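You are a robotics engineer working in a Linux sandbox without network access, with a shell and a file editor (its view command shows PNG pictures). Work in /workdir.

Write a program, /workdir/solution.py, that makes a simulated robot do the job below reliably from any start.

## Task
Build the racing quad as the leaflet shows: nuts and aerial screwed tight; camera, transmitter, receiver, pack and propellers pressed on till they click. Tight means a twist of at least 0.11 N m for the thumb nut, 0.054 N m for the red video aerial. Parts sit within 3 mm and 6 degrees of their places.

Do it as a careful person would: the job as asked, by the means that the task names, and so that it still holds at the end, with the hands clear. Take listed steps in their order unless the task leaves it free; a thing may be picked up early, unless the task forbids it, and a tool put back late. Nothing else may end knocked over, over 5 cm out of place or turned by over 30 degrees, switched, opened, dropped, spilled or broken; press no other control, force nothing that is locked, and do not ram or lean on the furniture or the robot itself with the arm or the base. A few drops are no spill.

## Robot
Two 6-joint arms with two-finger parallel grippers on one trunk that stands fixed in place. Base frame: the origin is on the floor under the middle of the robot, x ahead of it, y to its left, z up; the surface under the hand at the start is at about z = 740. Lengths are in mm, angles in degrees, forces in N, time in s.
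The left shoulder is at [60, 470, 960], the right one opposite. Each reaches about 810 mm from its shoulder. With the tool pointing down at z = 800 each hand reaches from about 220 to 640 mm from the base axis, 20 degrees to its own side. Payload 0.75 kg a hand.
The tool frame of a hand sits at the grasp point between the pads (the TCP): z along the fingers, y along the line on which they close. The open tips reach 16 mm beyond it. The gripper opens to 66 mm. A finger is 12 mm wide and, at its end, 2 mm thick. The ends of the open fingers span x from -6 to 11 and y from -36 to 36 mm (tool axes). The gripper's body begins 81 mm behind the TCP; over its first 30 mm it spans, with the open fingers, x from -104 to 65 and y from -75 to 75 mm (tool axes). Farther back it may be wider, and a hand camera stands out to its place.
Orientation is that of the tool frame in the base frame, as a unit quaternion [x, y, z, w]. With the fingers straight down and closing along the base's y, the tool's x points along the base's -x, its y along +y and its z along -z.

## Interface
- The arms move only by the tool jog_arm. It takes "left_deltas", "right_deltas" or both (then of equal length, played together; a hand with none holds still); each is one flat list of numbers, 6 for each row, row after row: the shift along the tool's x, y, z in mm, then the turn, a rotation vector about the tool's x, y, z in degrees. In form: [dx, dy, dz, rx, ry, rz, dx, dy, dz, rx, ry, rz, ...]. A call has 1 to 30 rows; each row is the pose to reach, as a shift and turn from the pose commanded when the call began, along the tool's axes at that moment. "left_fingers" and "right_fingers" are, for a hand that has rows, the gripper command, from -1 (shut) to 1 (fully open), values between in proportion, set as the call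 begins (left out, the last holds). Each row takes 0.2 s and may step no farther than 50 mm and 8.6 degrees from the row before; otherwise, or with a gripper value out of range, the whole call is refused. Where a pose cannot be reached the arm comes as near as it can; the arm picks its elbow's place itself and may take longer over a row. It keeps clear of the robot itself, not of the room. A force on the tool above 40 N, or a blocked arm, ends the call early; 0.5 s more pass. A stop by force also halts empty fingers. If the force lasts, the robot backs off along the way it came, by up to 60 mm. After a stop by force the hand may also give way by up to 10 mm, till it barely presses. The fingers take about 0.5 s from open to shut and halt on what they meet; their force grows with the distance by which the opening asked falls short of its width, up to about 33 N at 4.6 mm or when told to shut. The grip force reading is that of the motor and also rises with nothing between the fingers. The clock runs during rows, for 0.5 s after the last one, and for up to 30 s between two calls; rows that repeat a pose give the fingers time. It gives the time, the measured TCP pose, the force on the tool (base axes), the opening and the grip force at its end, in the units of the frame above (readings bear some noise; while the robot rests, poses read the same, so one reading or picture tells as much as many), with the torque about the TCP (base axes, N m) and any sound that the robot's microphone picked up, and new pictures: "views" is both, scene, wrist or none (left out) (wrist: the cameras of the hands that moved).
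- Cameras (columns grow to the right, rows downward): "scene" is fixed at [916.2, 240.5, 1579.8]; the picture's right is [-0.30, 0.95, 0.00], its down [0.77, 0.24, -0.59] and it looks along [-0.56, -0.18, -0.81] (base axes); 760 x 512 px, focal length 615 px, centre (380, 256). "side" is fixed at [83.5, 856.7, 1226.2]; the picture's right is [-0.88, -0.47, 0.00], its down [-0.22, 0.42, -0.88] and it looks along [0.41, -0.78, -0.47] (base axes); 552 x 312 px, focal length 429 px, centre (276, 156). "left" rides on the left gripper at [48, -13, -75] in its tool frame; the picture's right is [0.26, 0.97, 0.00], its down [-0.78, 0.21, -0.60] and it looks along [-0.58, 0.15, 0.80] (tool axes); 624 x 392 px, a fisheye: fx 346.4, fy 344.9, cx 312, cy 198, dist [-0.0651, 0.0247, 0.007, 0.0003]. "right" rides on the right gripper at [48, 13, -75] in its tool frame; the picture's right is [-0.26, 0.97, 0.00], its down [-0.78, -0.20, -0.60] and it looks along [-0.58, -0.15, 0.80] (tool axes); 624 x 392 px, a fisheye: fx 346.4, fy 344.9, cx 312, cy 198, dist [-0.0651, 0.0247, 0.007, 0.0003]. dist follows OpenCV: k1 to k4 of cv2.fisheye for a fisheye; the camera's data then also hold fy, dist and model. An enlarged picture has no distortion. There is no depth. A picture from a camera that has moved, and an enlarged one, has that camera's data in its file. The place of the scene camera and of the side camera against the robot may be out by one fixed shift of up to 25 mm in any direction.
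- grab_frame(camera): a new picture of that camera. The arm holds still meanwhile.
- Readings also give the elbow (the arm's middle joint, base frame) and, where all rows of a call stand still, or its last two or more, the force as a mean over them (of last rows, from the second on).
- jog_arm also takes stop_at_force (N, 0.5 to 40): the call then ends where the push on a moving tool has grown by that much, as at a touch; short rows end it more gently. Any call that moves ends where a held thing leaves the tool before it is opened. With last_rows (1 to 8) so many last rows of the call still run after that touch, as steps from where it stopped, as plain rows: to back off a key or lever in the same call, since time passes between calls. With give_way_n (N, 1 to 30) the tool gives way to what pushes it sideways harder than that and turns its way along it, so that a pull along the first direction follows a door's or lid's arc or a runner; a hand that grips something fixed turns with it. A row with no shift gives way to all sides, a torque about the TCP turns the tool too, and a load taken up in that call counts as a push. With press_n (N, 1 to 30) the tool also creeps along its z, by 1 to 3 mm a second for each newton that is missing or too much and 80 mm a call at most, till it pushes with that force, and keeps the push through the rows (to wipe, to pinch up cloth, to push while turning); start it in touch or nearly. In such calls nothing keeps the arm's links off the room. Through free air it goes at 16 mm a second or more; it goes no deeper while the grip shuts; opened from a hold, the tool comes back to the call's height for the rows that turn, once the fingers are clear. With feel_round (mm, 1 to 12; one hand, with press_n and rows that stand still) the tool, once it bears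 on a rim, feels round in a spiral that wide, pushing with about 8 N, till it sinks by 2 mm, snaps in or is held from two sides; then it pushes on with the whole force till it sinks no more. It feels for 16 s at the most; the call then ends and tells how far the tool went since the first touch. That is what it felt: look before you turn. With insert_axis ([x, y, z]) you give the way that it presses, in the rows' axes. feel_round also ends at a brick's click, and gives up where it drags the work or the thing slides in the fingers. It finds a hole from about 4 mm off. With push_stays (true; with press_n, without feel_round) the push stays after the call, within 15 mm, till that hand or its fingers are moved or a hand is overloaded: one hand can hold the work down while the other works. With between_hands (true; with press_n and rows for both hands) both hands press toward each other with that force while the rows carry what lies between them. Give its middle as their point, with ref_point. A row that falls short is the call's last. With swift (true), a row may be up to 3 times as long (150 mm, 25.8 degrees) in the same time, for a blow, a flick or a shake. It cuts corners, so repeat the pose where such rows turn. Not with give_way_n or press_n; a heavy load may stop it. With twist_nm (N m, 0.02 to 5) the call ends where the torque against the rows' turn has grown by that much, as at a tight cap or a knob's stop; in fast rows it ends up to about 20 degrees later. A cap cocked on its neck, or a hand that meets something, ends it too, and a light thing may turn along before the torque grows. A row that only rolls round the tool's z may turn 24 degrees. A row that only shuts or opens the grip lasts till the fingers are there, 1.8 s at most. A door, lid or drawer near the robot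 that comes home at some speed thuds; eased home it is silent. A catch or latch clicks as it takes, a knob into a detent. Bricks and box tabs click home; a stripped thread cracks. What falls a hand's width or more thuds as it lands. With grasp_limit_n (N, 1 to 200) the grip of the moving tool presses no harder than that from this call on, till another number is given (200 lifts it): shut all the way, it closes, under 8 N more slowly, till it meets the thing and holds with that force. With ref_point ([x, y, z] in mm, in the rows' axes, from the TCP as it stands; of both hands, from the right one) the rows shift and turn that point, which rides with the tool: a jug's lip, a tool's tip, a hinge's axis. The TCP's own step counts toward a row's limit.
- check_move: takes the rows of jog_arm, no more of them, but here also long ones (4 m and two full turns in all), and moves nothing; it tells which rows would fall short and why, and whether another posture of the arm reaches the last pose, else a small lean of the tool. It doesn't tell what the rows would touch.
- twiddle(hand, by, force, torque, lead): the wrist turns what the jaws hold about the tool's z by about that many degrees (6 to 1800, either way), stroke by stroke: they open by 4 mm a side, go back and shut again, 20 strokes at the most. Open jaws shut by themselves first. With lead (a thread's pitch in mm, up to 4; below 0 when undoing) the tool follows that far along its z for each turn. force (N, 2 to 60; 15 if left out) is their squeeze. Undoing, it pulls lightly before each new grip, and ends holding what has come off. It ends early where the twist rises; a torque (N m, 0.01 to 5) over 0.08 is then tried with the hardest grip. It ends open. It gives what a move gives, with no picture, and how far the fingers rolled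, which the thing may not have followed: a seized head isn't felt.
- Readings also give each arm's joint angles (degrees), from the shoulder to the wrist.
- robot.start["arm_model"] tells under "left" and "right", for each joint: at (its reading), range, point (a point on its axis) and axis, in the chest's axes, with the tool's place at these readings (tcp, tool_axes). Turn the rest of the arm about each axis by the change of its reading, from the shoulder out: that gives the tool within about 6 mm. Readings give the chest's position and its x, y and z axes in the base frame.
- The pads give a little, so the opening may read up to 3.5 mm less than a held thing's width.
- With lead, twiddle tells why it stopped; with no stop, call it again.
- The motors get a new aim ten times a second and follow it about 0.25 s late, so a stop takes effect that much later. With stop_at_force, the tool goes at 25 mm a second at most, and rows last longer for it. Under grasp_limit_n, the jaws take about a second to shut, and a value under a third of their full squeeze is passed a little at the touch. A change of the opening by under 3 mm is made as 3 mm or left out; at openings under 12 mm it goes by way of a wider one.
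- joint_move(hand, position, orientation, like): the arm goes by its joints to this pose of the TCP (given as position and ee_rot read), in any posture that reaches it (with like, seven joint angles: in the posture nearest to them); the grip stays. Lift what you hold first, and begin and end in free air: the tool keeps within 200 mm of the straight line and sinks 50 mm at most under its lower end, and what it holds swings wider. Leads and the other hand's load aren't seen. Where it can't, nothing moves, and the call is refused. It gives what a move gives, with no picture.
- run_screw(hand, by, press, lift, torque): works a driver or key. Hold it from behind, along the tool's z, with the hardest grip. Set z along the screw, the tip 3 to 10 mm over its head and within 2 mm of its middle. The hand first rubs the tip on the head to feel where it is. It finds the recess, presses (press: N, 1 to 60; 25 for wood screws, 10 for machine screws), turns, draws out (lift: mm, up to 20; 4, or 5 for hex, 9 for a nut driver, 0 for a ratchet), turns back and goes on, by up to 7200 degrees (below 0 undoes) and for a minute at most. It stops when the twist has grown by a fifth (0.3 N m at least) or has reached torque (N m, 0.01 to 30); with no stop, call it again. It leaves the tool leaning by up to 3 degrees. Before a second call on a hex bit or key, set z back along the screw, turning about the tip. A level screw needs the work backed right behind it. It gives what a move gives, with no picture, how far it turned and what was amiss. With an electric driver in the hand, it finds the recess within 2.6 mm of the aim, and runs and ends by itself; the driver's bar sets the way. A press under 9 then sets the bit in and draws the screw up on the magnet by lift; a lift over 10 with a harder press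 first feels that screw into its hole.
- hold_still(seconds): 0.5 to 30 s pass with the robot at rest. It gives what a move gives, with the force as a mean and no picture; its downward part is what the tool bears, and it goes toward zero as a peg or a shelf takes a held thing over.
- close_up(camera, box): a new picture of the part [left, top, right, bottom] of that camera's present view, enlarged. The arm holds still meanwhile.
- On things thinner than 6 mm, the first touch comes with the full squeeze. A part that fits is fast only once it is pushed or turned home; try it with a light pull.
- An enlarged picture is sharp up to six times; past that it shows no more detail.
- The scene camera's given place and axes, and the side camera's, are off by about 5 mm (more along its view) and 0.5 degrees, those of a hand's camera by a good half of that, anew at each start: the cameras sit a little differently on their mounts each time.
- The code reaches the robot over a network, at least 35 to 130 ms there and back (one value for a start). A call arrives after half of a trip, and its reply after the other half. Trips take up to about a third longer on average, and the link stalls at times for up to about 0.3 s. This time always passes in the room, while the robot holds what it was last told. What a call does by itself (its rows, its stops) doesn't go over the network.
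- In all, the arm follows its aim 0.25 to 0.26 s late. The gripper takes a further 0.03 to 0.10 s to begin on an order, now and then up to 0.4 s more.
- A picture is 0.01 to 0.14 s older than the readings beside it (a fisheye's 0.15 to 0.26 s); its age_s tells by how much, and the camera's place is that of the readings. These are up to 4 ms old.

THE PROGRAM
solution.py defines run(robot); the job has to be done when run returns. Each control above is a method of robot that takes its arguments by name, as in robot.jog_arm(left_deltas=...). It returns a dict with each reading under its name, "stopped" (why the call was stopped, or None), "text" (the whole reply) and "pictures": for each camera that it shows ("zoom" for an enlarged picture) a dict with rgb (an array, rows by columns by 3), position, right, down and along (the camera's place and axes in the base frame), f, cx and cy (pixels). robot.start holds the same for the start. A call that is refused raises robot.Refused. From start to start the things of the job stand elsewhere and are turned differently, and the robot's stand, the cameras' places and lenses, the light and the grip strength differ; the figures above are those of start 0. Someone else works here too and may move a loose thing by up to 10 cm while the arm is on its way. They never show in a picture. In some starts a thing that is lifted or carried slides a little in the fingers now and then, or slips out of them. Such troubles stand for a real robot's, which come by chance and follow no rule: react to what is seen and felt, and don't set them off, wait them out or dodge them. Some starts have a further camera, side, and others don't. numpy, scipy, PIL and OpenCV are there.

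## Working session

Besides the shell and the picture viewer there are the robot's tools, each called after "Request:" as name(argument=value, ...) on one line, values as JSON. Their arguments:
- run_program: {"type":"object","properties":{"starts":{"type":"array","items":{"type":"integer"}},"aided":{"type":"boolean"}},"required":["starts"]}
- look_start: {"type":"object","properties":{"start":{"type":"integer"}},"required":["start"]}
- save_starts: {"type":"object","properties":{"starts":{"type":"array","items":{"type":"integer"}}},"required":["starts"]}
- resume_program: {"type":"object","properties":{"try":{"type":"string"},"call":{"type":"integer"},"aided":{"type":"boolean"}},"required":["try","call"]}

Start 0 reads:
time_s: 0.0
left_position: [384.0, 242.7, 1059.1]
left_ee_rot: [0.0, 1.0, 0.003, -0.006]
left_ft_force: [0.0, 0.7, 0.1]
left_torque: [0.01, 0.02, 0.03]
left_grip_width: 66.1
left_grip_force: 0.0
left_joint angles: [35.0, 7.6, 0.0, 80.7, 0.1, 92.6, 34.9]
left_elbow: [141.0, 413.2, 1249.9]
right_position: [344.9, -70.7, 1019.6]
right_ee_rot: [-0.003, 1.0, -0.006, -0.006]
right_ft_force: [0.3, 0.2, 0.4]
right_torque: [-0.02, 0.02, -0.03]
right_grip_width: 66.1
right_grip_force: 0.0
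right_joint angles: [54.4, 28.4, 0.0, 57.1, 0.2, 95.5, 54.0]
right_elbow: [173.2, -312.0, 1196.1]
chest position: [0.0, -0.0, 960.0]
chest axes: [[1.0, 0.0, 0.0], [0.0, 1.0, 0.0], [0.0, 0.0, 1.0]]
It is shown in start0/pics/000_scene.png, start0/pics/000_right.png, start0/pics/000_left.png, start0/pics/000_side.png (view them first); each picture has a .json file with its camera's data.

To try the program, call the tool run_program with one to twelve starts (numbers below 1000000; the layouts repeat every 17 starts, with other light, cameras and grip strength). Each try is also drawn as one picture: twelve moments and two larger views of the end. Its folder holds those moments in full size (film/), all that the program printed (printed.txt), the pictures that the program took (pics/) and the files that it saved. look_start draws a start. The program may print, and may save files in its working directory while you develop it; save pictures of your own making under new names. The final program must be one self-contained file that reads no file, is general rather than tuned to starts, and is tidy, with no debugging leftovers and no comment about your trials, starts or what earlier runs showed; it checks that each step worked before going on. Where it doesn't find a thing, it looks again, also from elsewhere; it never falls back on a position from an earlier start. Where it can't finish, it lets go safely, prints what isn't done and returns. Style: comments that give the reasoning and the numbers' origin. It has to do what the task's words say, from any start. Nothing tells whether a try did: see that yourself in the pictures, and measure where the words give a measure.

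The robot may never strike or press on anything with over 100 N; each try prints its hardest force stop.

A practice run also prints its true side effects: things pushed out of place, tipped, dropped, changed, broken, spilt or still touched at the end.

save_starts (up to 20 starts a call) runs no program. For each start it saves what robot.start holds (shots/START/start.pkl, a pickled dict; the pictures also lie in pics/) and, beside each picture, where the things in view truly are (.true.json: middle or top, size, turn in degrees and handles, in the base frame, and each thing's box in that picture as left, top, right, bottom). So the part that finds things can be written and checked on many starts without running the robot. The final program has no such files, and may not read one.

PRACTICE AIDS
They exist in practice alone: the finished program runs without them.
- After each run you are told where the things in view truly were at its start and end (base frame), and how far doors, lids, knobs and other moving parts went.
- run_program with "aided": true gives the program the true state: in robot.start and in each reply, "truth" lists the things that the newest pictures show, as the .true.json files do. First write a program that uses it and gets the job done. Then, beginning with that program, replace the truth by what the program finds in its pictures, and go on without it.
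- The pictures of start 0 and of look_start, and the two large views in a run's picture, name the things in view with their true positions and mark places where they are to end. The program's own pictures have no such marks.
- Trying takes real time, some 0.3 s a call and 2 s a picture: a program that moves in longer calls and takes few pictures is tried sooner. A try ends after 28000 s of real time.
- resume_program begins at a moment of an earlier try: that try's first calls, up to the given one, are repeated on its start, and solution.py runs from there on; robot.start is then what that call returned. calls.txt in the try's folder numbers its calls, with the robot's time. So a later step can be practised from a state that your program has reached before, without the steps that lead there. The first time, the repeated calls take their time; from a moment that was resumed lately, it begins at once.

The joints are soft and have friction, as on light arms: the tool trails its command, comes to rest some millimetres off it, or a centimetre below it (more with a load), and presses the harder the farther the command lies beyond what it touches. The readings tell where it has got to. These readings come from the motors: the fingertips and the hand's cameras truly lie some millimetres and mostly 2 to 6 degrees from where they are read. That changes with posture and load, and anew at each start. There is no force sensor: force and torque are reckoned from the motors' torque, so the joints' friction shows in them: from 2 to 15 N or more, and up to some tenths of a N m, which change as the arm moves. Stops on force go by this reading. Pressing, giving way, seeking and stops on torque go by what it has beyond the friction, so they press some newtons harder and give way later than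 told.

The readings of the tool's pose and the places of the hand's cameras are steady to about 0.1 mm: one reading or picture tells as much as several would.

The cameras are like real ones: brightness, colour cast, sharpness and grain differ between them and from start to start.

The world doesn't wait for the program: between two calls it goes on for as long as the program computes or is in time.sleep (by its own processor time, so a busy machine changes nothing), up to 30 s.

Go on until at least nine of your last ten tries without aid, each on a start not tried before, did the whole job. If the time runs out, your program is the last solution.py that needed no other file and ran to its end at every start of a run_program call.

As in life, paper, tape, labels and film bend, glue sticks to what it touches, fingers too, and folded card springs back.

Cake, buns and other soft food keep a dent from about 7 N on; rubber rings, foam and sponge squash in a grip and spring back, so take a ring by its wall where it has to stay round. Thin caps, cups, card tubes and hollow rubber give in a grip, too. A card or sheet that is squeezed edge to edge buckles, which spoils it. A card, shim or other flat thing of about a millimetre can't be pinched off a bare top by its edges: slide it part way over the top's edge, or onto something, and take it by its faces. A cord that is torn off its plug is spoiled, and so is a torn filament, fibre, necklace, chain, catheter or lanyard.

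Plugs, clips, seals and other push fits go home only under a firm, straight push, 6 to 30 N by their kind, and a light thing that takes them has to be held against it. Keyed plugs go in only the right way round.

```bash
cd /workdir; ls -laR . | head -60; for f in start0/pics/*.json; do echo $f; cat $f; echo; done; nproc; free -g; python3 -c "import cv2, numpy, scipy, sys; print(cv2.__version__, numpy.__version__, scipy.__version__, sys.version)"
```

```text
.:
total 16
drwxr-xr-x  4 agent agent 4096 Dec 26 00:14 .
drwxr-xr-x 22 root  root  4096 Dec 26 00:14 ..
drwxr-xr-x  2 agent agent 4096 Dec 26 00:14 pics
drwxr-xr-x  3 agent agent 4096 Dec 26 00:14 start0

./pics:
total 8
drwxr-xr-x 2 agent agent 4096 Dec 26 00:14 .
drwxr-xr-x 4 agent agent 4096 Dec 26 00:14 ..

./start0:
total 12
drwxr-xr-x 3 agent agent 4096 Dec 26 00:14 .
drwxr-xr-x 4 agent agent 4096 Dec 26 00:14 ..
drwxr-xr-x 2 agent agent 4096 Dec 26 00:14 pics

./start0/pics:
total 1596
drwxr-xr-x 2 agent agent   4096 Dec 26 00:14 .
drwxr-xr-x 3 agent agent   4096 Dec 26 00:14 ..
-rw-r--r-- 1 agent agent    270 Jan  1  1970 000_left.json
-rw-r--r-- 1 agent agent 364588 Jan  1  1970 000_left.png
-rw-r--r-- 1 agent agent    272 Jan  1  1970 000_right.json
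-rw-r--r-- 1 agent agent 302417 Jan  1  1970 000_right.png
-rw-r--r-- 1 agent agent    192 Jan  1  1970 000_scene.json
-rw-r--r-- 1 agent agent 653967 Jan  1  1970 000_scene.png
-rw-r--r-- 1 agent agent    195 Jan  1  1970 000_side.json
-rw-r--r-- 1 agent agent 279315 Jan  1  1970 000_side.png
start0/pics/000_left.json
{"position": [336.6, 229.5, 1133.8], "right": [-0.2527, 0.9676, 0.0087], "down": [0.783, 0.1991, 0.5893], "along": [0.5685, 0.1557, -0.8079], "f": 346.4, "cx": 312.0, "cy": 198.0, "fy": 344.9, "dist": [-0.0651, 0.0247, 0.007, 0.0003], "model": "fisheye", "age_s": 0.193}
start0/pics/000_right.json
{"position": [298.2, -57.9, 1094.6], "right": [0.2527, 0.9674, -0.0143], "down": [0.7832, -0.1958, 0.5901], "along": [0.568, -0.1603, -0.8072], "f": 346.4, "cx": 312.0, "cy": 198.0, "fy": 344.9, "dist": [-0.0651, 0.0247, 0.007, 0.0003], "model": "fisheye", "age_s": 0.174}
start0/pics/000_scene.json
{"position": [916.2, 240.5, 1579.8], "right": [-0.3, 0.9539, 0.0], "down": [0.7695, 0.242, -0.5911], "along": [-0.5639, -0.1773, -0.8066], "f": 614.9, "cx": 380.0, "cy": 256.0, "age_s": 0.093}
start0/pics/000_side.json
{"position": [83.5, 856.7, 1226.2], "right": [-0.8842, -0.467, 0.0], "down": [-0.2214, 0.4192, -0.8805], "along": [0.4112, -0.7786, -0.4741], "f": 428.6, "cx": 276.0, "cy": 156.0, "age_s": 0.093}
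2
               total        used        free      shared  buff/cache   available
Mem:               3           0           3           0           0           3
Swap:              0           0           0
4.12.0 2.3.5 1.16.1 3.13.15 (main, Aug  5 2026, 12:25:43) [GCC 15.3.0]
```

View /workdir/start0/pics/000_scene.png

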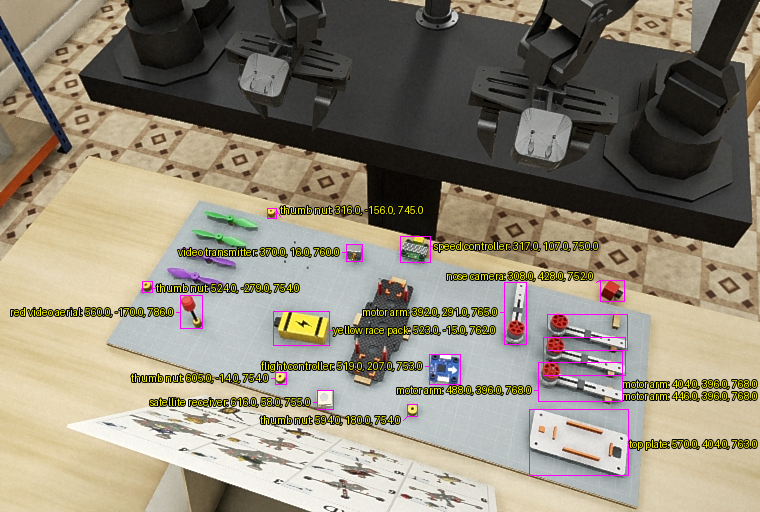

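View /workdir/start0/pics/000_right.png

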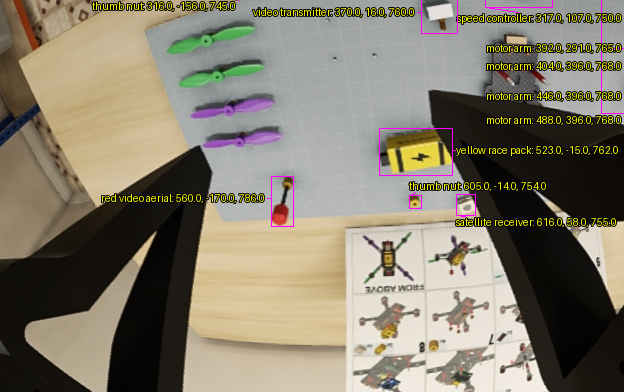

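View /workdir/start0/pics/000_left.png

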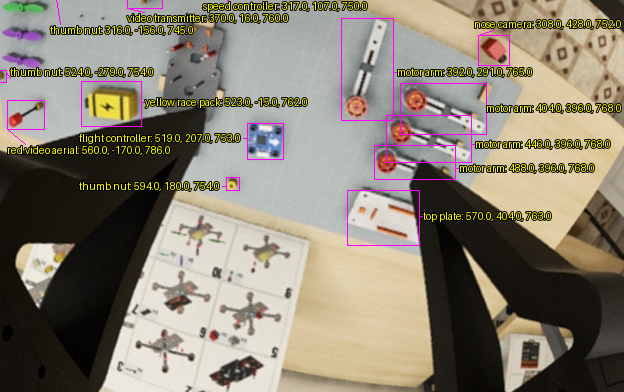

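View /workdir/start0/pics/000_side.png

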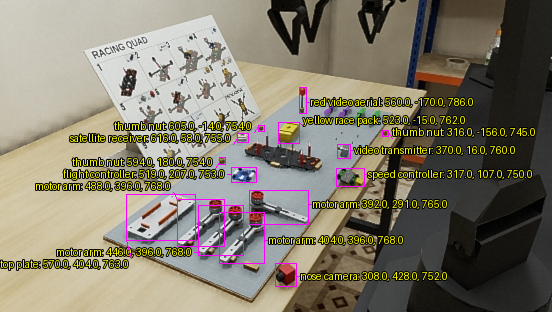

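Request:
save_starts(starts=[0,1,2,3,4,5,6,7,8,9,10,11,12,13,14,15,16])

```text
shots/0: start.pkl, pics/000_scene.true.json, pics/000_right.true.json, pics/000_left.true.json, pics/000_side.true.json
shots/1: start.pkl, pics/000_scene.true.json, pics/000_right.true.json, pics/000_left.true.json, pics/000_side.true.json
shots/2: start.pkl, pics/000_scene.true.json, pics/000_right.true.json, pics/000_left.true.json, pics/000_side.true.json
shots/3: start.pkl, pics/000_scene.true.json, pics/000_right.true.json, pics/000_left.true.json, pics/000_side.true.json
shots/4: start.pkl, pics/000_scene.true.json, pics/000_right.true.json, pics/000_left.true.json, pics/000_side.true.json
shots/5: start.pkl, pics/000_scene.true.json, pics/000_right.true.json, pics/000_left.true.json, pics/000_side.true.json
shots/6: start.pkl, pics/000_scene.true.json, pics/000_right.true.json, pics/000_left.true.json, pics/000_side.true.json
shots/7: start.pkl, pics/000_scene.true.json, pics/000_right.true.json, pics/000_left.true.json, pics/000_side.true.json
shots/8: start.pkl, pics/000_scene.true.json, pics/000_right.true.json, pics/000_left.true.json, pics/000_side.true.json
shots/9: start.pkl, pics/000_scene.true.json, pics/000_right.true.json, pics/000_left.true.json, pics/000_side.true.json
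shots/10: start.pkl, pics/000_scene.true.json, pics/000_right.true.json, pics/000_left.true.json, pics/000_side.true.json
shots/11: start.pkl, pics/000_scene.true.json, pics/000_right.true.json, pics/000_left.true.json, pics/000_side.true.json
shots/12: start.pkl, pics/000_scene.true.json, pics/000_right.true.json, pics/000_left.true.json, pics/000_side.true.json
shots/13: start.pkl, pics/000_scene.true.json, pics/000_right.true.json, pics/000_left.true.json, pics/000_side.true.json
shots/14: start.pkl, pics/000_scene.true.json, pics/000_right.true.json, pics/000_left.true.json, pics/000_side.true.json
shots/15: start.pkl, pics/000_scene.true.json, pics/000_right.true.json, pics/000_left.true.json, pics/000_side.true.json
shots/16: start.pkl, pics/000_scene.true.json, pics/000_right.true.json, pics/000_left.true.json, pics/000_side.true.json
```

```bash
cd /workdir; ls shots/0 shots/0/pics; cat shots/0/pics/000_scene.true.json | head -c 5000; python3 -c "
import pickle
d=pickle.load(open('shots/0/start.pkl','rb'))
for k,v in d.items():
    if k=='pictures':
        for c,p in v.items(): print(c,{a:(b if a!='rgb' else b.shape) for a,b in p.items()})
    else: print(k,repr(v)[:2500])
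"
```

```text
shots/0:
pics
start.pkl

shots/0/pics:
000_left.json
000_left.png
000_left.true.json
000_right.json
000_right.png
000_right.true.json
000_scene.json
000_scene.png
000_scene.true.json
000_side.json
000_side.png
000_side.true.json
{"time_s": 0.0, "things": [{"name": "motor arm", "centre": [392.0, 291.0, 765.0], "size": [116.0, 28.0, 39.0], "yaw": 3.0, "tilt": 5, "foot_top_z": [740.0, 790.0], "box": [504, 282, 526, 344]}, {"name": "motor arm", "centre": [404.0, 396.0, 768.0], "size": [116.0, 28.0, 39.0], "yaw": -90.0, "tilt": 0, "foot_top_z": [749.0, 788.0], "box": [547, 314, 627, 350]}, {"name": "motor arm", "centre": [446.0, 396.0, 768.0], "size": [116.0, 28.0, 39.0], "yaw": -90.0, "tilt": 0, "foot_top_z": [749.0, 788.0], "box": [543, 337, 625, 375]}, {"name": "motor arm", "centre": [488.0, 396.0, 768.0], "size": [116.0, 28.0, 39.0], "yaw": -90.0, "tilt": 0, "foot_top_z": [749.0, 788.0], "box": [538, 362, 622, 401]}, {"name": "speed controller", "centre": [317.0, 107.0, 750.0], "size": [42.0, 54.0, 9.0], "yaw": 90.0, "tilt": 13, "foot_top_z": [739.0, 761.0], "box": [400, 236, 430, 262]}, {"name": "flight controller", "centre": [519.0, 207.0, 753.0], "size": [42.0, 42.0, 9.0], "yaw": -171.0, "tilt": 0, "foot_top_z": [749.0, 758.0], "box": [429, 354, 460, 384]}, {"name": "top plate", "centre": [570.0, 404.0, 763.0], "size": [56.0, 125.0, 12.0], "yaw": 0.0, "tilt": 0, "foot_top_z": [757.0, 769.0], "box": [529, 409, 628, 475]}, {"name": "nose camera", "centre": [308.0, 428.0, 752.0], "size": [19.0, 28.0, 24.0], "yaw": 158.0, "tilt": 0, "foot_top_z": [740.0, 764.0], "box": [600, 280, 624, 301]}, {"name": "video transmitter", "centre": [370.0, 16.0, 760.0], "size": [24.0, 22.0, 27.0], "yaw": 100.0, "tilt": 90, "foot_top_z": [749.0, 771.0], "box": [346, 244, 362,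 261]}, {"name": "thumb nut", "centre": [605.0, -14.0, 754.0], "size": [14.0, 14.0, 11.0], "yaw": -64.0, "tilt": 0, "foot_top_z": [749.0, 760.0], "box": [275, 372, 286, 384]}, {"name": "thumb nut", "centre": [316.0, -156.0, 745.0], "size": [14.0, 14.0, 11.0], "yaw": 172.0, "tilt": 0, "foot_top_z": [740.0, 751.0], "box": [267, 208, 276, 218]}, {"name": "thumb nut", "centre": [524.0, -279.0, 754.0], "size": [14.0, 14.0, 11.0], "yaw": -149.0, "tilt": 0, "foot_top_z": [749.0, 760.0], "box": [142, 281, 152, 292]}, {"name": "thumb nut", "centre": [594.0, 180.0, 754.0], "size": [14.0, 14.0, 11.0], "yaw": 27.0, "tilt": 0, "foot_top_z": [749.0, 760.0], "box": [407, 404, 417, 416]}, {"name": "satellite receiver", "centre": [616.0, 58.0, 755.0], "size": [22.0, 22.0, 13.0], "yaw": -68.0, "tilt": 0, "foot_top_z": [749.0, 762.0], "box": [317, 390, 333, 409]}, {"name": "yellow race pack", "centre": [523.0, -15.0, 762.0], "size": [34.0, 80.0, 26.0], "yaw": -173.0, "tilt": 0, "foot_top_z": [749.0, 775.0], "box": [273, 311, 329, 345]}, {"name": "red video aerial", "centre": [560.0, -170.0, 786.0], "size": [18.0, 18.0, 74.0], "yaw": -90.0, "tilt": 0, "foot_top_z": [749.0, 823.0], "box": [180, 295, 202, 328]}]}stopped None
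text 'time_s: 0.0\nleft_position: [384.0, 242.7, 1059.1]\nleft_ee_rot: [0.0, 1.0, 0.003, -0.006]\nleft_ft_force: [0.0, 0.7, 0.1]\nleft_torque: [0.01, 0.02, 0.03]\nleft_grip_width: 66.1\nleft_grip_force: 0.0\nleft_joint angles: [35.0, 7.6, 0.0, 80.7, 0.1, 92.6, 34.9]\nleft_elbow: [141.0, 413.2, 1249.9]\nright_position: [344.9, -70.7, 1019.6]\nright_ee_rot: [-0.003, 1.0, -0.006, -0.006]\nright_ft_force: [0.3, 0.2, 0.4]\nright_torque: [-0.02, 0.02, -0.03]\nright_grip_width: 66.1\nright_grip_force: 0.0\nright_joint angles: [54.4, 28.4, 0.0, 57.1, 0.2, 95.5, 54.0]\nright_elbow: [173.2, -312.0, 1196.1]\nchest position: [0.0, -0.0, 960.0]\nchest axes: [[1.0, 0.0, 0.0], [0.0, 1.0, 0.0], [0.0, 0.0, 1.0]]'
time_s 0.0
left_position [384.0, 242.7, 1059.1]
left_ee_rot [0.0, 1.0, 0.003, -0.006]
left_ft_force [0.0, 0.7, 0.1]
left_torque [0.01, 0.02, 0.03]
left_grip_width 66.1
left_grip_force 0.0
left_joint angles [35.0, 7.6, 0.0, 80.7, 0.1, 92.6, 34.9]
left_elbow [141.0, 413.2, 1249.9]
right_position [344.9, -70.7, 1019.6]
right_ee_rot [-0.003, 1.0, -0.006, -0.006]
right_ft_force [0.3, 0.2, 0.4]
right_torque [-0.02, 0.02, -0.03]
right_grip_width 66.1
right_grip_force 0.0
right_joint angles [54.4, 28.4, 0.0, 57.1, 0.2, 95.5, 54.0]
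right_elbow [173.2, -312.0, 1196.1]
chest position [0.0, -0.0, 960.0]
chest axes [[1.0, 0.0, 0.0], [0.0, 1.0, 0.0], [0.0, 0.0, 1.0]]
scene {'position': array([ 916.2,  240.5, 1579.8]), 'right': array([-0.3   ,  0.9539,  0.    ]), 'down': array([ 0.7695,  0.242 , -0.5911]), 'along': array([-0.5639, -0.1773, -0.8066]), 'f': 614.9, 'cx': 380.0, 'cy': 256.0, 'age_s': 0.093, 'rgb': (512, 760, 3)}
right {'position': array([ 298.2,  -57.9, 1094.6]), 'right': array([ 0.2527,  0.9674, -0.0143]), 'down': array([ 0.7832, -0.1958,  0.5901]), 'along': array([ 0.568 , -0.1603, -0.8072]), 'f': 346.4, 'cx': 312.0, 'cy': 198.0, 'fy': 344.9, 'dist': array([-0.0651,  0.0247,  0.007 ,  0.0003]), 'model': 'fisheye', 'age_s': 0.174, 'rgb': (392, 624, 3)}
left {'position': array([ 336.6,  229.5, 1133.8]), 'right': array([-0.2527,  0.9676,  0.0087]), 'down': array([0.783 , 0.1991, 0.5893]), 'along': array([ 0.5685,  0.1557, -0.8079]), 'f': 346.4, 'cx': 312.0, 'cy': 198.0, 'fy': 344.9, 'dist': array([-0.0651,  0.0247,  0.007 ,  0.0003]), 'model': 'fisheye', 'age_s': 0.193, 'rgb': (392, 624, 3)}
side {'position': array([  83.5,  856.7, 1226.2]), 'right': array([-0.8842, -0.467 ,  0.    ]), 'down': array([-0.2214,  0.4192, -0.8805]), 'along': array([ 0.4112, -0.7786, -0.4741]), 'f': 428.6, 'cx': 276.0, 'cy': 156.0, 'age_s': 0.093, 'rgb': (312, 552, 3)}
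arm_model {'left': {'at': [35.01, 7.56, 0.0, 80.66, 0.1, 92.57, 34.94], 'range': [[-175.0, 175.0], [-104.0, 70.0], [0.0, 0.0], [2.0, 178.0], [-175.0, 175.0], [-105.0, 126.0], [-175.0, 175.0]], 'point': [[60.0, 470.0, -48.1], [60.0, 470.0, 0.0], [60.0, 470.0, 0.0], [140.7, 413.5, 289.6], [304.4, 298.8, 295.8], [386.3, 241.5, 298.9], [385.0, 242.1, 194.1]], 'axis': [[0.0, 0.0, -1.0], [0.5737, 0.819, 0.0], [0.0, 0.0, 0.0], [0.5737, 0.819, 0.0], [-0.8187, 0.5734, -0.031], [0.5738, 0.819, -0.0018], [0.0123, -0.0065, 0.9999]], 'slides': [False, False, False, False, False, False, False], 'tcp': [383.9, 242.7, 99.1], 'tool_axes': [[-0.9999, 0.0004, 0.0115], [0.0005, 1.0, 0.0065], [-0.0115, 0.0065, -0.9999]]}, 'right': {'at': [54.42, 28.35, 0.0, 57.15, 0.21, 95.5, 54.04], 'range': [[-175.0, 175.0], [-104.0, 70.0], [0.0, 0.0], [2.0, 178.0], [-175.0, 175.0], [-105.0, 126.0], [-175.0, 175.0]], 'point': [[60.0, -470.0, -48.0], [60.0, -470.0, 0.0], [60.0, -470.0, 0.0], [173.4, -311.5, 235.7], [289.4, -149.4, 251.4], [347.4, -68.3, 259.3], [346.1, -69.6, 154.6]], 'axis': [[0.0, 0.0, 1.0], [-0.8133, 0.5819, 0.0], [0.0, 0.0, 0.0], [-0.8133, 0.5819, 0.0], [0.5801, 0.8107, 0.0785], [-0.8134, 0.5817, 0.0036], [-0.013, -0.012, -0.9998]], 'slides': [False, False, False, False, False, False, False], 'tcp': [344.9, -70.7, 59.6], 'tool_axes': [[-0.9999, -0.0061, 0.0123], [-0.0062, 0.9999, -0.0119], [-0.0122, -0.012, -0.9999]]}}
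```

```bash
cd /workdir; cat > mont.py <<'E'
import sys,cv2,numpy as np
def mont(files,out,cols,scale=1.0,crop=None):
    ims=[]
    for f in files:
        im=cv2.imread(f) if isinstance(f,str) else f
        if crop: im=im[crop[1]:crop[3],crop[0]:crop[2]]
        if scale!=1: im=cv2.resize(im,None,fx=scale,fy=scale,interpolation=cv2.INTER_AREA if scale<1 else cv2.INTER_CUBIC)
        ims.append(im)
    h=max(i.shape[0] for i in ims);w=max(i.shape[1] for i in ims)
    rows=(len(ims)+cols-1)//cols
    M=np.zeros((h*rows,w*cols,3),np.uint8)
    for k,i in enumerate(ims):
        M[k//cols*h:k//cols*h+i.shape[0],k%cols*w:k%cols*w+i.shape[1]]=i
    cv2.imwrite(out,M)
if __name__=='__main__':
    mont(sys.argv[4:],sys.argv[1],int(sys.argv[2]),float(sys.argv[3]))
E
python3 mont.py pics/m.png 2 1 shots/{1,2,3,4}/pics/000_scene.png
python3 - <<'E'
import json,pickle
for s in range(17):
    d=pickle.load(open(f'/workdir/shots/{s}/start.pkl','rb'))
    print(s,list(d['pictures']),d['left_position'],d['right_position'],d['pictures']['scene']['position'],d['pictures']['scene']['f'],d['pictures']['left']['f'],d['chest position'])
E
```

```text
0 ['scene', 'right', 'left', 'side'] [384.0, 242.7, 1059.1] [344.9, -70.7, 1019.6] [ 916.2  240.5 1579.8] 614.9 346.4 [0.0, -0.0, 960.0]
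1 ['scene', 'right', 'left', 'side'] [351.1, 27.0, 995.8] [332.7, -252.7, 1093.7] [ 287.9 -768.2 1432.9] 598.0 346.4 [-0.0, -0.1, 960.0]
2 ['scene', 'right', 'left', 'side'] [359.6, 258.3, 1019.9] [345.2, -69.2, 1018.2] [ 760.5 -500.5 1595.1] 512.7 346.4 [-0.2, 0.0, 960.1]
3 ['scene', 'right', 'left', 'side'] [320.3, 149.2, 1025.0] [309.5, -169.8, 1074.7] [ 121.1 -263.  1721.3] 614.9 346.4 [0.1, 0.0, 959.9]
4 ['scene', 'right', 'left', 'side'] [359.1, 214.2, 1042.5] [272.7, -93.7, 1060.7] [ 689.3 -869.6 1698.9] 703.4 346.4 [0.1, 0.2, 960.1]
5 ['scene', 'right', 'left', 'side'] [304.6, 179.5, 1087.8] [329.6, -123.9, 1008.8] [  56.8  749.2 1339. ] 644.5 346.4 [0.1, 0.1, 959.8]
6 ['scene', 'right', 'left', 'side'] [352.2, 3.4, 961.3] [325.1, -262.6, 1090.0] [  40.6 -815.2 1360.5] 703.4 346.4 [-0.1, 0.1, 960.0]
7 ['scene', 'right', 'left', 'side'] [285.3, 42.9, 1053.8] [367.2, -379.9, 985.3] [ 734.8  415.3 1533.9] 570.6 346.4 [0.2, 0.1, 960.1]
8 ['scene', 'right', 'left', 'side'] [382.9, 229.6, 993.9] [280.8, -64.0, 1054.3] [ 847.  -533.2 1369.8] 589.8 346.4 [0.1, -0.0, 959.9]
9 ['scene', 'right', 'left', 'side'] [336.8, 105.0, 1036.3] [313.7, -161.7, 1078.4] [ 806.4  379.8 1625.1] 539.2 346.4 [0.0, -0.2, 960.1]
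10 ['scene', 'right', 'left', 'side'] [417.2, 265.7, 985.5] [343.4, -77.0, 962.5] [ 708.   698.7 1401.6] 614.7 346.4 [-0.2, 0.0, 960.0]
11 ['scene', 'right', 'left', 'side'] [285.2, 43.9, 1045.7] [464.6, -376.5, 984.2] [-518.8 -983.8 1928.1] 703.4 346.4 [0.1, 0.0, 960.2]
12 ['scene', 'right', 'left', 'side'] [334.2, 111.3, 1018.7] [360.7, -209.5, 1047.4] [ 170.9  668.8 1366.1] 666.2 346.4 [0.1, -0.0, 959.9]
13 ['scene', 'right', 'left', 'side'] [378.0, 176.6, 1003.3] [318.6, -151.9, 1050.4] [ 246.3 -733.1 1407. ] 592.3 346.4 [-0.1, 0.2, 960.1]
14 ['scene', 'right', 'left', 'side'] [346.0, 67.8, 1031.6] [316.4, -156.7, 1061.5] [ 906.3   15.6 1551.4] 648.6 346.4 [-0.1, -0.1, 959.9]
15 ['scene', 'right', 'left', 'side'] [283.9, 50.1, 1061.0] [327.9, -258.6, 1038.8] [ 747.9 -648.2 1477.9] 535.1 346.4 [-0.0, 0.1, 960.0]
16 ['scene', 'right', 'left', 'side'] [380.4, 246.8, 1038.9] [350.9, -25.9, 961.7] [ 871.4  187.4 1612.4] 646.8 346.4 [0.0, 0.1, 960.0]
```

View /workdir/pics/m.png

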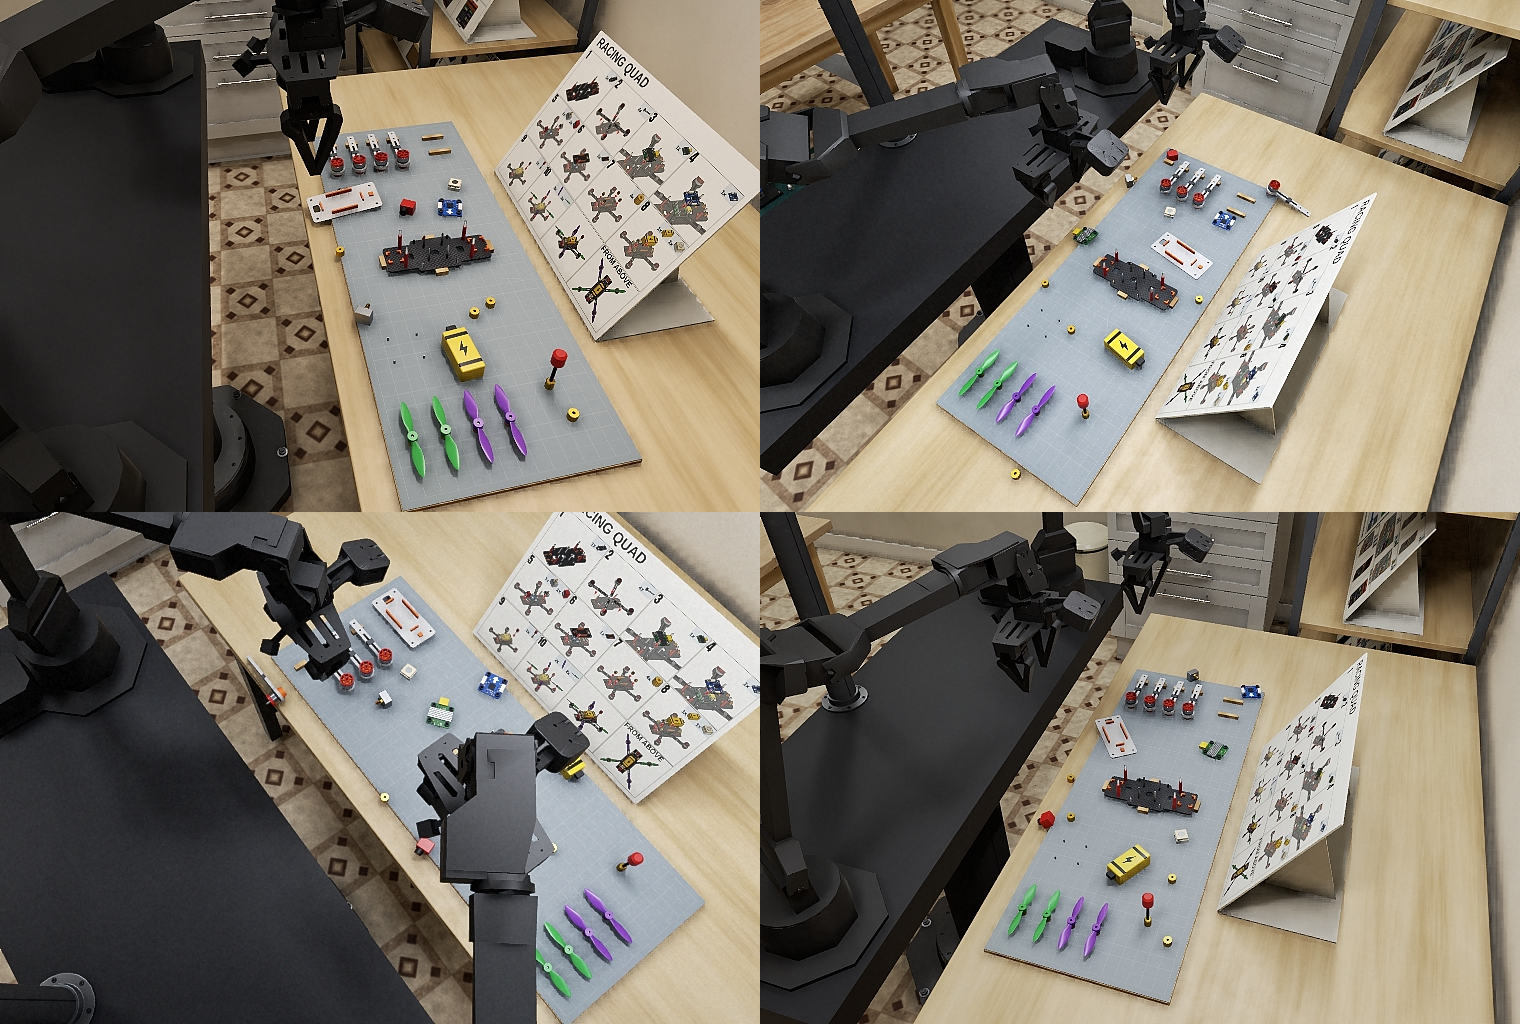

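```bash
cd /workdir; cat > truth.py <<'E'
import json,glob
def truth(s):
    T={}
    for f in glob.glob(f'/workdir/shots/{s}/pics/*.true.json'):
        for t in json.load(open(f))['things']:
            T[(t['name'],tuple(t['centre']))]=t
    return [T[k] for k in sorted(T)]
E
python3 - <<'E'
from truth import truth
import collections
D=collections.defaultdict(list)
for s in range(17):
    for t in truth(s): D[t['name']].append((s,t))
for n in D:
    print('==',n,D[n][0][1]['size'],set(k for s,t in D[n] for k in t))
    print('; '.join(f"{s}:{int(t['centre'][0])},{int(t['centre'][1])},{int(t['centre'][2])} y{int(t['yaw'])}"+(f" t{t['tilt']}" if t['tilt'] else '') for s,t in D[n]))
E
```

```text
== flight controller [42.0, 42.0, 9.0] {'centre', 'size', 'name', 'yaw', 'foot_top_z', 'box', 'tilt'}
0:519,207,753 y-171; 1:589,10,753 y-18; 2:509,243,753 y-177; 3:612,50,753 y115; 4:550,376,753 y16; 5:458,197,753 y69; 6:339,16,753 y-107; 7:396,80,753 y-111; 8:336,79,753 y-158; 9:551,141,753 y-91; 10:329,9,751 y-29 t18; 11:515,93,753 y-113; 12:601,109,753 y167; 13:453,148,753 y77; 14:458,13,753 y22; 15:652,110,753 y-133; 16:480,177,753 y-2
== motor arm [116.0, 28.0, 39.0] {'centre', 'size', 'name', 'yaw', 'foot_top_z', 'box', 'tilt'}
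0:392,291,765 y3 t5; 0:404,396,768 y-90; 0:446,396,768 y-90; 0:488,396,768 y-90; 1:412,196,768 y-90; 1:454,196,768 y-90; 1:496,196,768 y-90; 1:538,196,768 y-90; 2:354,296,768 y-90; 2:396,296,768 y-90; 2:438,296,768 y-90; 2:604,375,761 y174 t11; 3:290,305,750 y-90 t99; 3:404,246,768 y-90; 3:446,246,768 y-90; 3:488,246,768 y-90; 4:312,296,768 y-90; 4:354,296,768 y-90; 4:396,296,768 y-90; 4:438,296,768 y-90; 5:316,328,756 y94 t5; 5:446,346,768 y-90; 5:488,346,768 y-90; 5:531,217,765 y-77 t5; 6:312,196,768 y-90; 6:354,196,768 y-90; 6:396,196,768 y-90; 6:438,196,768 y-90; 7:303,107,765 y118 t5; 7:304,239,759 y-148; 7:396,246,768 y-90; 7:438,246,768 y-90; 8:323,248,761 y-57 t11; 8:404,346,768 y-90; 8:446,346,768 y-90; 8:488,346,768 y-90; 9:362,178,754 y107 t97; 9:454,246,768 y-90; 9:496,246,768 y-90; 9:538,246,768 y-90; 10:362,396,768 y-90; 10:404,396,768 y-90; 10:446,396,768 y-90; 10:488,396,768 y-90; 11:312,296,768 y-90; 11:354,296,768 y-90; 11:396,296,768 y-90; 11:438,296,768 y-90; 12:318,193,756 y-91 t5; 12:446,246,768 y-90; 12:488,246,768 y-90; 12:494,131,765 y30 t5; 13:356,271,768 y86; 13:404,246,768 y-90; 13:446,246,768 y-90; 13:488,246,768 y-90; 14:312,196,768 y-90; 14:354,196,768 y-90; 14:396,196,768 y-90; 14:438,196,768 y-90; 15:381,-2,762 y60 t10; 15:400,329,762 y-107 t10; 15:496,246,768 y-90; 15:538,246,768 y-90; 16:362,346,768 y-90; 16:404,346,768 y-90; 16:446,346,768 y-90; 16:488,346,768 y-90
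== nose camera [19.0, 28.0, 24.0] {'centre', 'size', 'name', 'yaw', 'foot_top_z', 'box', 'tilt'}
0:308,428,752 y158; 1:512,17,758 y-121 t90; 2:307,361,758 y140 t90; 3:329,-108,758 y-171 t90; 4:268,-116,753 y-180 t98; 5:319,167,754 y-179 t118; 6:269,31,753 y180 t88; 7:461,67,758 y167 t90; 8:304,4,754 y-173 t90; 9:367,-108,755 y147 t90; 10:618,271,758 y-28 t90; 11:270,-182,753 y-180 t102; 12:568,48,758 y77 t90; 13:578,91,758 y-111 t90; 14:287,-110,758 y-148 t90; 15:595,90,758 y-118 t90; 16:356,78,758 y-1 t90
== red video aerial [18.0, 18.0, 74.0] {'centre', 'size', 'name', 'yaw', 'foot_top_z', 'box', 'tilt'}
0:560,-170,786 y-90; 1:610,-370,786 y-90; 2:510,-270,786 y-90; 3:560,-320,786 y-90; 4:510,-270,786 y-90; 5:560,-220,786 y-90; 6:510,-370,786 y-90; 7:510,-320,786 y-90; 8:560,-220,786 y-90; 9:610,-320,786 y-90; 10:560,-170,786 y-90; 11:510,-270,786 y-90; 12:560,-320,786 y-90; 13:560,-320,786 y-90; 14:510,-370,786 y-90; 15:610,-320,786 y-90; 16:560,-220,786 y-90
== satellite receiver [22.0, 22.0, 13.0] {'centre', 'size', 'name', 'yaw', 'foot_top_z', 'box', 'tilt'}
0:616,58,755 y-68; 1:616,68,755 y59; 2:398,197,755 y-166; 3:508,160,755 y-166; 4:514,-81,755 y28; 5:594,-42,755 y8; 6:557,81,755 y177; 7:559,104,755 y-58; 8:551,198,755 y88; 9:643,98,755 y-117; 10:531,247,755 y-102; 11:502,403,751 y-174 t25; 12:539,-131,755 y-166; 13:434,86,755 y-100; 14:358,9,755 y68; 15:371,236,752 y29 t24; 16:539,173,755 y12
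== speed controller [42.0, 54.0, 9.0] {'centre', 'size', 'name', 'yaw', 'foot_top_z', 'box', 'tilt'}
0:317,107,750 y90 t13; 1:428,80,753 y-90; 2:274,45,751 y84 t16; 3:505,64,753 y-53; 4:513,164,753 y78; 5:318,232,752 y93 t5; 6:290,-106,753 y-150; 7:280,-113,753 y85 t2; 8:419,241,753 y118; 9:492,61,753 y-176; 10:378,280,753 y-90; 11:315,120,753 y5; 12:367,29,753 y113; 13:316,-21,750 y121 t13; 14:291,75,753 y119; 15:409,115,753 y-162; 16:340,210,753 y-145
== thumb nut [14.0, 14.0, 11.0] {'centre', 'size', 'name', 'yaw', 'foot_top_z', 'box', 'tilt'}
0:316,-156,745 y172; 0:524,-279,754 y-149; 0:594,180,754 y27; 0:605,-14,754 y-64; 1:381,-62,754 y13; 1:552,-232,754 y-172; 1:582,-218,754 y-130; 1:620,-419,754 y-51; 2:287,-100,754 y77; 2:393,-155,754 y70; 2:472,-404,745 y-149; 2:561,31,754 y-101; 3:331,-3,754 y49; 3:371,-120,754 y-134; 3:493,-231,754 y-16; 3:497,-188,754 y100; 4:268,7,745 y2; 4:310,-96,754 y-81; 4:524,-176,754 y52; 4:550,-295,754 y92; 5:382,178,754 y57; 5:398,-156,754 y-173; 5:559,-305,754 y-106; 5:594,23,754 y-133; 6:267,-337,745 y18; 6:460,-215,754 y166; 6:484,-484,754 y23; 6:546,-184,754 y53; 7:437,-223,754 y-159; 7:480,-188,754 y-116; 7:485,-453,746 y2 t90; 7:538,-215,754 y-94; 8:319,-38,745 y155; 8:347,-173,754 y176; 8:413,-351,745 y94; 8:539,-273,754 y127; 9:368,-406,745 y88; 9:448,-162,754 y-54; 9:521,-199,754 y-142; 9:616,-351,754 y-91; 10:342,96,754 y-65; 10:366,165,754 y-127; 10:490,-123,754 y29; 10:565,22,754 y87; 11:301,-402,746 y173 t90; 11:337,-384,754 y44; 11:413,115,754 y19; 11:475,-374,754 y16; 12:368,-92,754 y8; 12:403,-248,754 y43; 12:604,-133,754 y-54; 12:613,-187,754 y-142; 13:346,48,754 y-114; 13:354,-130,754 y-73; 13:485,-161,754 y-33; 13:524,23,754 y-32; 14:300,-155,754 y-86; 14:300,-59,754 y-26; 14:513,-181,754 y106; 14:574,-394,754 y-23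; 15:369,-107,745 y-46; 15:371,-220,745 y-146; 15:469,-242,754 y-163; 15:575,-424,754 y-63; 16:370,142,754 y-63; 16:430,-110,754 y23; 16:510,-23,754 y127; 16:519,125,754 y50
== top plate [56.0, 125.0, 12.0] {'centre', 'size', 'name', 'yaw', 'foot_top_z', 'box', 'tilt'}
0:570,404,763 y0; 1:408,56,763 y97 t13; 2:476,111,755 y80; 3:570,254,763 y0; 4:312,147,755 y36; 5:353,225,763 y-88 t8; 6:520,204,763 y0; 7:520,255,763 y0; 8:457,208,760 y123 t10; 9:620,254,763 y0; 10:446,231,759 y14 t6; 11:520,304,763 y0; 12:570,254,763 y0; 13:570,254,763 y0; 14:520,205,763 y0; 15:620,254,763 y0; 16:570,355,763 y0
== video transmitter [24.0, 22.0, 27.0] {'centre', 'size', 'name', 'yaw', 'foot_top_z', 'box', 'tilt'}
0:370,16,760 y100 t90; 1:395,-202,760 y148 t90; 2:269,239,751 y137 t90; 3:434,140,760 y-96 t90; 4:419,384,760 y50 t90; 5:608,136,760 y38 t90; 6:489,35,760 y-66 t90; 7:480,-229,760 y-170 t90; 8:354,362,760 y-115 t90; 9:565,334,760 y67 t90; 10:430,-85,760 y-10 t90; 11:323,-115,760 y-43 t90; 12:306,-87,752 y-97 t90; 13:510,354,749 y174 t139; 14:555,-2,760 y30 t90; 15:508,58,760 y-74 t90; 16:610,186,760 y123 t90
== yellow race pack [34.0, 80.0, 26.0] {'centre', 'size', 'name', 'yaw', 'foot_top_z', 'box', 'tilt'}
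0:523,-15,762 y-173; 1:510,-299,762 y6; 2:504,-139,762 y-100; 3:613,-132,762 y175; 4:445,-178,762 y149; 5:483,-103,762 y-59; 6:409,-268,762 y90; 7:266,-299,758 y177 t23; 8:484,-74,762 y123; 9:367,-27,758 y0 t21; 10:596,-30,762 y-72; 11:421,-151,762 y11; 12:471,-181,762 y-137; 13:547,-169,762 y-139; 14:567,-178,762 y8; 15:602,-220,762 y28; 16:614,62,762 y156
```

```bash
cd /workdir; cat > solution.py <<'E'
import numpy as np, cv2
from scipy.spatial.transform import Rotation as Rot
def run(robot):
    # look at leaflet with the left hand
    R=np.array([[-1,0,0],[0,1,0],[0,0,-1.]])
    R=Rot.from_euler('y',-15,degrees=True).as_matrix()@R
    r=robot.joint_move(hand='left',position=[520,0,1050],orientation=list(Rot.from_matrix(R).as_quat()))
    print(r['text'])
    r=robot.grab_frame(camera='left')
    print(r['text'])
    for b in ([200,0,420,138],[200,100,420,238],[200,200,420,338]):
        r=robot.close_up(camera='left',box=b)
        p=r['pictures']['zoom']; print({a:(b if a!='rgb' else b.shape) for a,b in p.items()}, r['time_s'] if 'time_s' in r else None)
    for b in ([490,20,760,200],[490,160,760,340]):
        r=robot.close_up(camera='scene',box=b)
        p=r['pictures']['zoom']; print({a:(b if a!='rgb' else b.shape) for a,b in p.items()})
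    print(r['text'])
E
```

```text
(no output)
```

Request:
run_program(starts=[1])

```text
start 1: the program crashed; ended at 0 s after 1 calls; force stops 0; side effects: none; picture: runs/002_start1/film.png
truly, at the start (base frame, mm): motor arm middle [412.0, 196.0, 768.0], turned -90.0 degrees; motor arm middle [454.0, 196.0, 768.0], turned -90.0 degrees; motor arm middle [496.0, 196.0, 768.0], turned -90.0 degrees; motor arm middle [538.0, 196.0, 768.0], turned -90.0 degrees; speed controller middle [428.0, 80.0, 753.0], turned -90.0 degrees; flight controller middle [589.0, 10.0, 753.0], turned -18.0 degrees; top plate middle [408.0, 56.0, 763.0], turned 97.0 degrees; nose camera middle [512.0, 17.0, 758.0], turned -121.0 degrees; video transmitter middle [395.0, -202.0, 760.0], turned 148.0 degrees; thumb nut middle [381.0, -62.0, 754.0], turned 13.0 degrees; thumb nut middle [582.0, -218.0, 754.0], turned -130.0 degrees; thumb nut middle [620.0, -419.0, 754.0], turned -51.0 degrees; thumb nut middle [552.0, -232.0, 754.0], turned -172.0 degrees; satellite receiver middle [616.0, 68.0, 755.0], turned 59.0 degrees; yellow race pack middle [510.0, -299.0, 762.0], turned 6.0 degrees; red video aerial middle [610.0, -370.0, 786.0], turned -90.0 degrees
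truly, at the end (base frame, mm): motor arm middle [412.0, 196.0, 768.0], turned -90.0 degrees; motor arm middle [454.0, 196.0, 768.0], turned -90.0 degrees; motor arm middle [496.0, 196.0, 768.0], turned -90.0 degrees; motor arm middle [538.0, 196.0, 768.0], turned -90.0 degrees; speed controller middle [428.0, 80.0, 753.0], turned -90.0 degrees; flight controller middle [589.0, 10.0, 753.0], turned -18.0 degrees; top plate middle [408.0, 56.0, 763.0], turned 97.0 degrees; nose camera middle [512.0, 17.0, 758.0], turned -121.0 degrees; video transmitter middle [395.0, -202.0, 760.0], turned 148.0 degrees; thumb nut middle [381.0, -62.0, 754.0], turned 13.0 degrees; thumb nut middle [582.0, -218.0, 754.0], turned -130.0 degrees; thumb nut middle [620.0, -419.0, 754.0], turned -51.0 degrees; thumb nut middle [552.0, -232.0, 754.0], turned -172.0 degrees; satellite receiver middle [616.0, 68.0, 755.0], turned 59.0 degrees; yellow race pack middle [510.0, -299.0, 762.0], turned 6.0 degrees; red video aerial middle [610.0, -370.0, 786.0], turned -90.0 degrees
Traceback (most recent call last):
  File "solution.py", line 7, in run
    r=robot.joint_move(hand='left',position=[520,0,1050],orientation=list(Rot.from_matrix(R).as_quat()))
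Refused: it found no way there; nothing moved
```

```bash
cd /workdir; ls runs/002_start1; cat > solution.py <<'E'
import numpy as np, cv2
from scipy.spatial.transform import Rotation as Rot
def run(robot):
    for b in ([560,25,700,125],[540,85,660,175],[590,90,740,200],[490,130,620,230],[620,140,760,240],[500,180,640,280],[580,190,730,290],[530,240,660,340]):
        r=robot.close_up(camera='scene',box=b)
        p=r['pictures']['zoom']; print({a:(b if a!='rgb' else b.shape) for a,b in p.items()})
    print(r['text'])
    r=robot.grab_frame(camera='left')
    print(r['text'])
    r=robot.close_up(camera='left',box=[200,100,420,238])
    p=r['pictures']['zoom']; print({a:(b if a!='rgb' else b.shape) for a,b in p.items()})
    print(r['text'], r.keys())
    r=robot.close_up(camera='left',box=[0,0,624,392])
    p=r['pictures']['zoom']; print({a:(b if a!='rgb' else b.shape) for a,b in p.items()})
    r=robot.close_up(camera='left',box=[300,150,340,190])
    p=r['pictures']['zoom']; print({a:(b if a!='rgb' else b.shape) for a,b in p.items()})
    r=robot.close_up(camera='left',box=[250,100,350,300])
    p=r['pictures']['zoom']; print({a:(b if a!='rgb' else b.shape) for a,b in p.items()})
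    print(robot.hold_still(seconds=0.5))
E
```

```text
film
film.png
pics
printed.txt
solution.py
```

Request:
run_program(starts=[1])

```text
start 1: the program ran to its end; ended at 2 s after 14 calls; force stops 0; side effects: none; picture: runs/003_start1/film.png
truly, at the start (base frame, mm): motor arm middle [412.0, 196.0, 768.0], turned -90.0 degrees; motor arm middle [454.0, 196.0, 768.0], turned -90.0 degrees; motor arm middle [496.0, 196.0, 768.0], turned -90.0 degrees; motor arm middle [538.0, 196.0, 768.0], turned -90.0 degrees; speed controller middle [428.0, 80.0, 753.0], turned -90.0 degrees; flight controller middle [589.0, 10.0, 753.0], turned -18.0 degrees; top plate middle [408.0, 56.0, 763.0], turned 97.0 degrees; nose camera middle [512.0, 17.0, 758.0], turned -121.0 degrees; video transmitter middle [395.0, -202.0, 760.0], turned 148.0 degrees; thumb nut middle [381.0, -62.0, 754.0], turned 13.0 degrees; thumb nut middle [582.0, -218.0, 754.0], turned -130.0 degrees; thumb nut middle [620.0, -419.0, 754.0], turned -51.0 degrees; thumb nut middle [552.0, -232.0, 754.0], turned -172.0 degrees; satellite receiver middle [616.0, 68.0, 755.0], turned 59.0 degrees; yellow race pack middle [510.0, -299.0, 762.0], turned 6.0 degrees; red video aerial middle [610.0, -370.0, 786.0], turned -90.0 degrees
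truly, at the end (base frame, mm): motor arm middle [412.0, 196.0, 768.0], turned -90.0 degrees; motor arm middle [454.0, 196.0, 768.0], turned -90.0 degrees; motor arm middle [496.0, 196.0, 768.0], turned -90.0 degrees; motor arm middle [538.0, 196.0, 768.0], turned -90.0 degrees; speed controller middle [428.0, 80.0, 753.0], turned -90.0 degrees; flight controller middle [589.0, 10.0, 753.0], turned -18.0 degrees; top plate middle [408.0, 56.0, 763.0], turned 97.0 degrees; nose camera middle [512.0, 17.0, 758.0], turned -121.0 degrees; video transmitter middle [395.0, -202.0, 760.0], turned 148.0 degrees; thumb nut middle [381.0, -62.0, 754.0], turned 13.0 degrees; thumb nut middle [582.0, -218.0, 754.0], turned -130.0 degrees; thumb nut middle [620.0, -419.0, 754.0], turned -51.0 degrees; thumb nut middle [552.0, -232.0, 754.0], turned -172.0 degrees; satellite receiver middle [616.0, 68.0, 755.0], turned 59.0 degrees; yellow race pack middle [510.0, -299.0, 762.0], turned 6.0 degrees; red video aerial middle [610.0, -370.0, 786.0], turned -90.0 degrees
ped', 'text', '2.63 times; it has an f, cx and cy of its own', 'pictures'])
{'position': array([ 303.8,   13.3, 1070.5]), 'right': array([-0.2511,  0.9678,  0.017 ]), 'down': array([0.7826, 0.1927, 0.5919]), 'along': array([ 0.5696,  0.162 , -0.8057]), 'f': 188.1, 'cx': 311.8, 'cy': 314.8, 'age_s': 0.193, 'rgb': (624, 624, 3)}
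{'position': array([ 303.8,   13.3, 1070.5]), 'right': array([-0.2511,  0.9678,  0.017 ]), 'down': array([0.7826, 0.1927, 0.5919]), 'along': array([ 0.5696,  0.162 , -0.8057]), 'f': 2327.8, 'cx': 257.2, 'cy': 502.7, 'age_s': 0.22, 'rgb': (624, 624, 3)}
{'position': array([ 303.8,   13.3, 1070.5]), 'right': array([-0.2511,  0.9678,  0.017 ]), 'down': array([0.7825, 0.1927, 0.5919]), 'along': array([ 0.5696,  0.162 , -0.8057]), 'f': 1026.2, 'cx': 349.7, 'cy': 305.2, 'age_s': 0.191, 'rgb': (624, 624, 3)}
{'stopped': None, 'text': 'time_s: 1.9\nleft_position: [351.2, 26.8, 995.9]\nleft_ee_rot: [0.003, 1.0, 0.007, -0.004]\nleft_ft_force: [-0.7, 2.1, -0.1]\nleft_mean force: [-1.13, 1.91, -0.72]\nleft_torque: [-0.02, -0.02, -0.02]\nleft_grip_width: 66.1\nleft_grip_force: 0.0\nleft_joint angles: [56.7, 39.5, 0.0, 42.4, 0.0, 99.1, 56.4]\nleft_elbow: [190.1, 271.9, 1154.0]\nright_position: [331.9, -253.1, 1093.8]\nright_ee_rot: [-0.001, 1.0, -0.005, -0.008]\nright_ft_force: [-1.1, -0.7, -0.6]\nright_mean force: [-0.89, -1.01, -0.84]\nright_torque: [0.07, -0.06, 0.0]\nright_grip_width: 66.1\nright_grip_force: 0.1\nright_joint angles: [38.5, -1.2, 0.0, 85.0, 0.2, 97.3, 38.3]\nright_elbow: [101.9, -436.9, 1261.0]\nchest position: [-0.0, -0.1, 960.0]\nchest axes: [[1.0, 0.0, 0.0], [0.0, 1.0, 0.0], [0.0, 0.0, 1.0]]', 'time_s': 1.9, 'left_position': [351.2, 26.8, 995.9], 'left_ee_rot': [0.003, 1.0, 0.007, -0.004], 'left_ft_force': [-0.7, 2.1, -0.1], 'left_mean force': [-1.13, 1.91, -0.72], 'left_torque': [-0.02, -0.02, -0.02], 'left_grip_width': 66.1, 'left_grip_force': 0.0, 'left_joint angles': [56.7, 39.5, 0.0, 42.4, 0.0, 99.1, 56.4], 'left_elbow': [190.1, 271.9, 1154.0], 'right_position': [331.9, -253.1, 1093.8], 'right_ee_rot': [-0.001, 1.0, -0.005, -0.008], 'right_ft_force': [-1.1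, -0.7, -0.6], 'right_mean force': [-0.89, -1.01, -0.84], 'right_torque': [0.07, -0.06, 0.0], 'right_grip_width': 66.1, 'right_grip_force': 0.1, 'right_joint angles': [38.5, -1.2, 0.0, 85.0, 0.2, 97.3, 38.3], 'right_elbow': [101.9, -436.9, 1261.0], 'chest position': [-0.0, -0.1, 960.0], 'chest axes': [[1.0, 0.0, 0.0], [0.0, 1.0, 0.0], [0.0, 0.0, 1.0]], 'pictures': {}}
```

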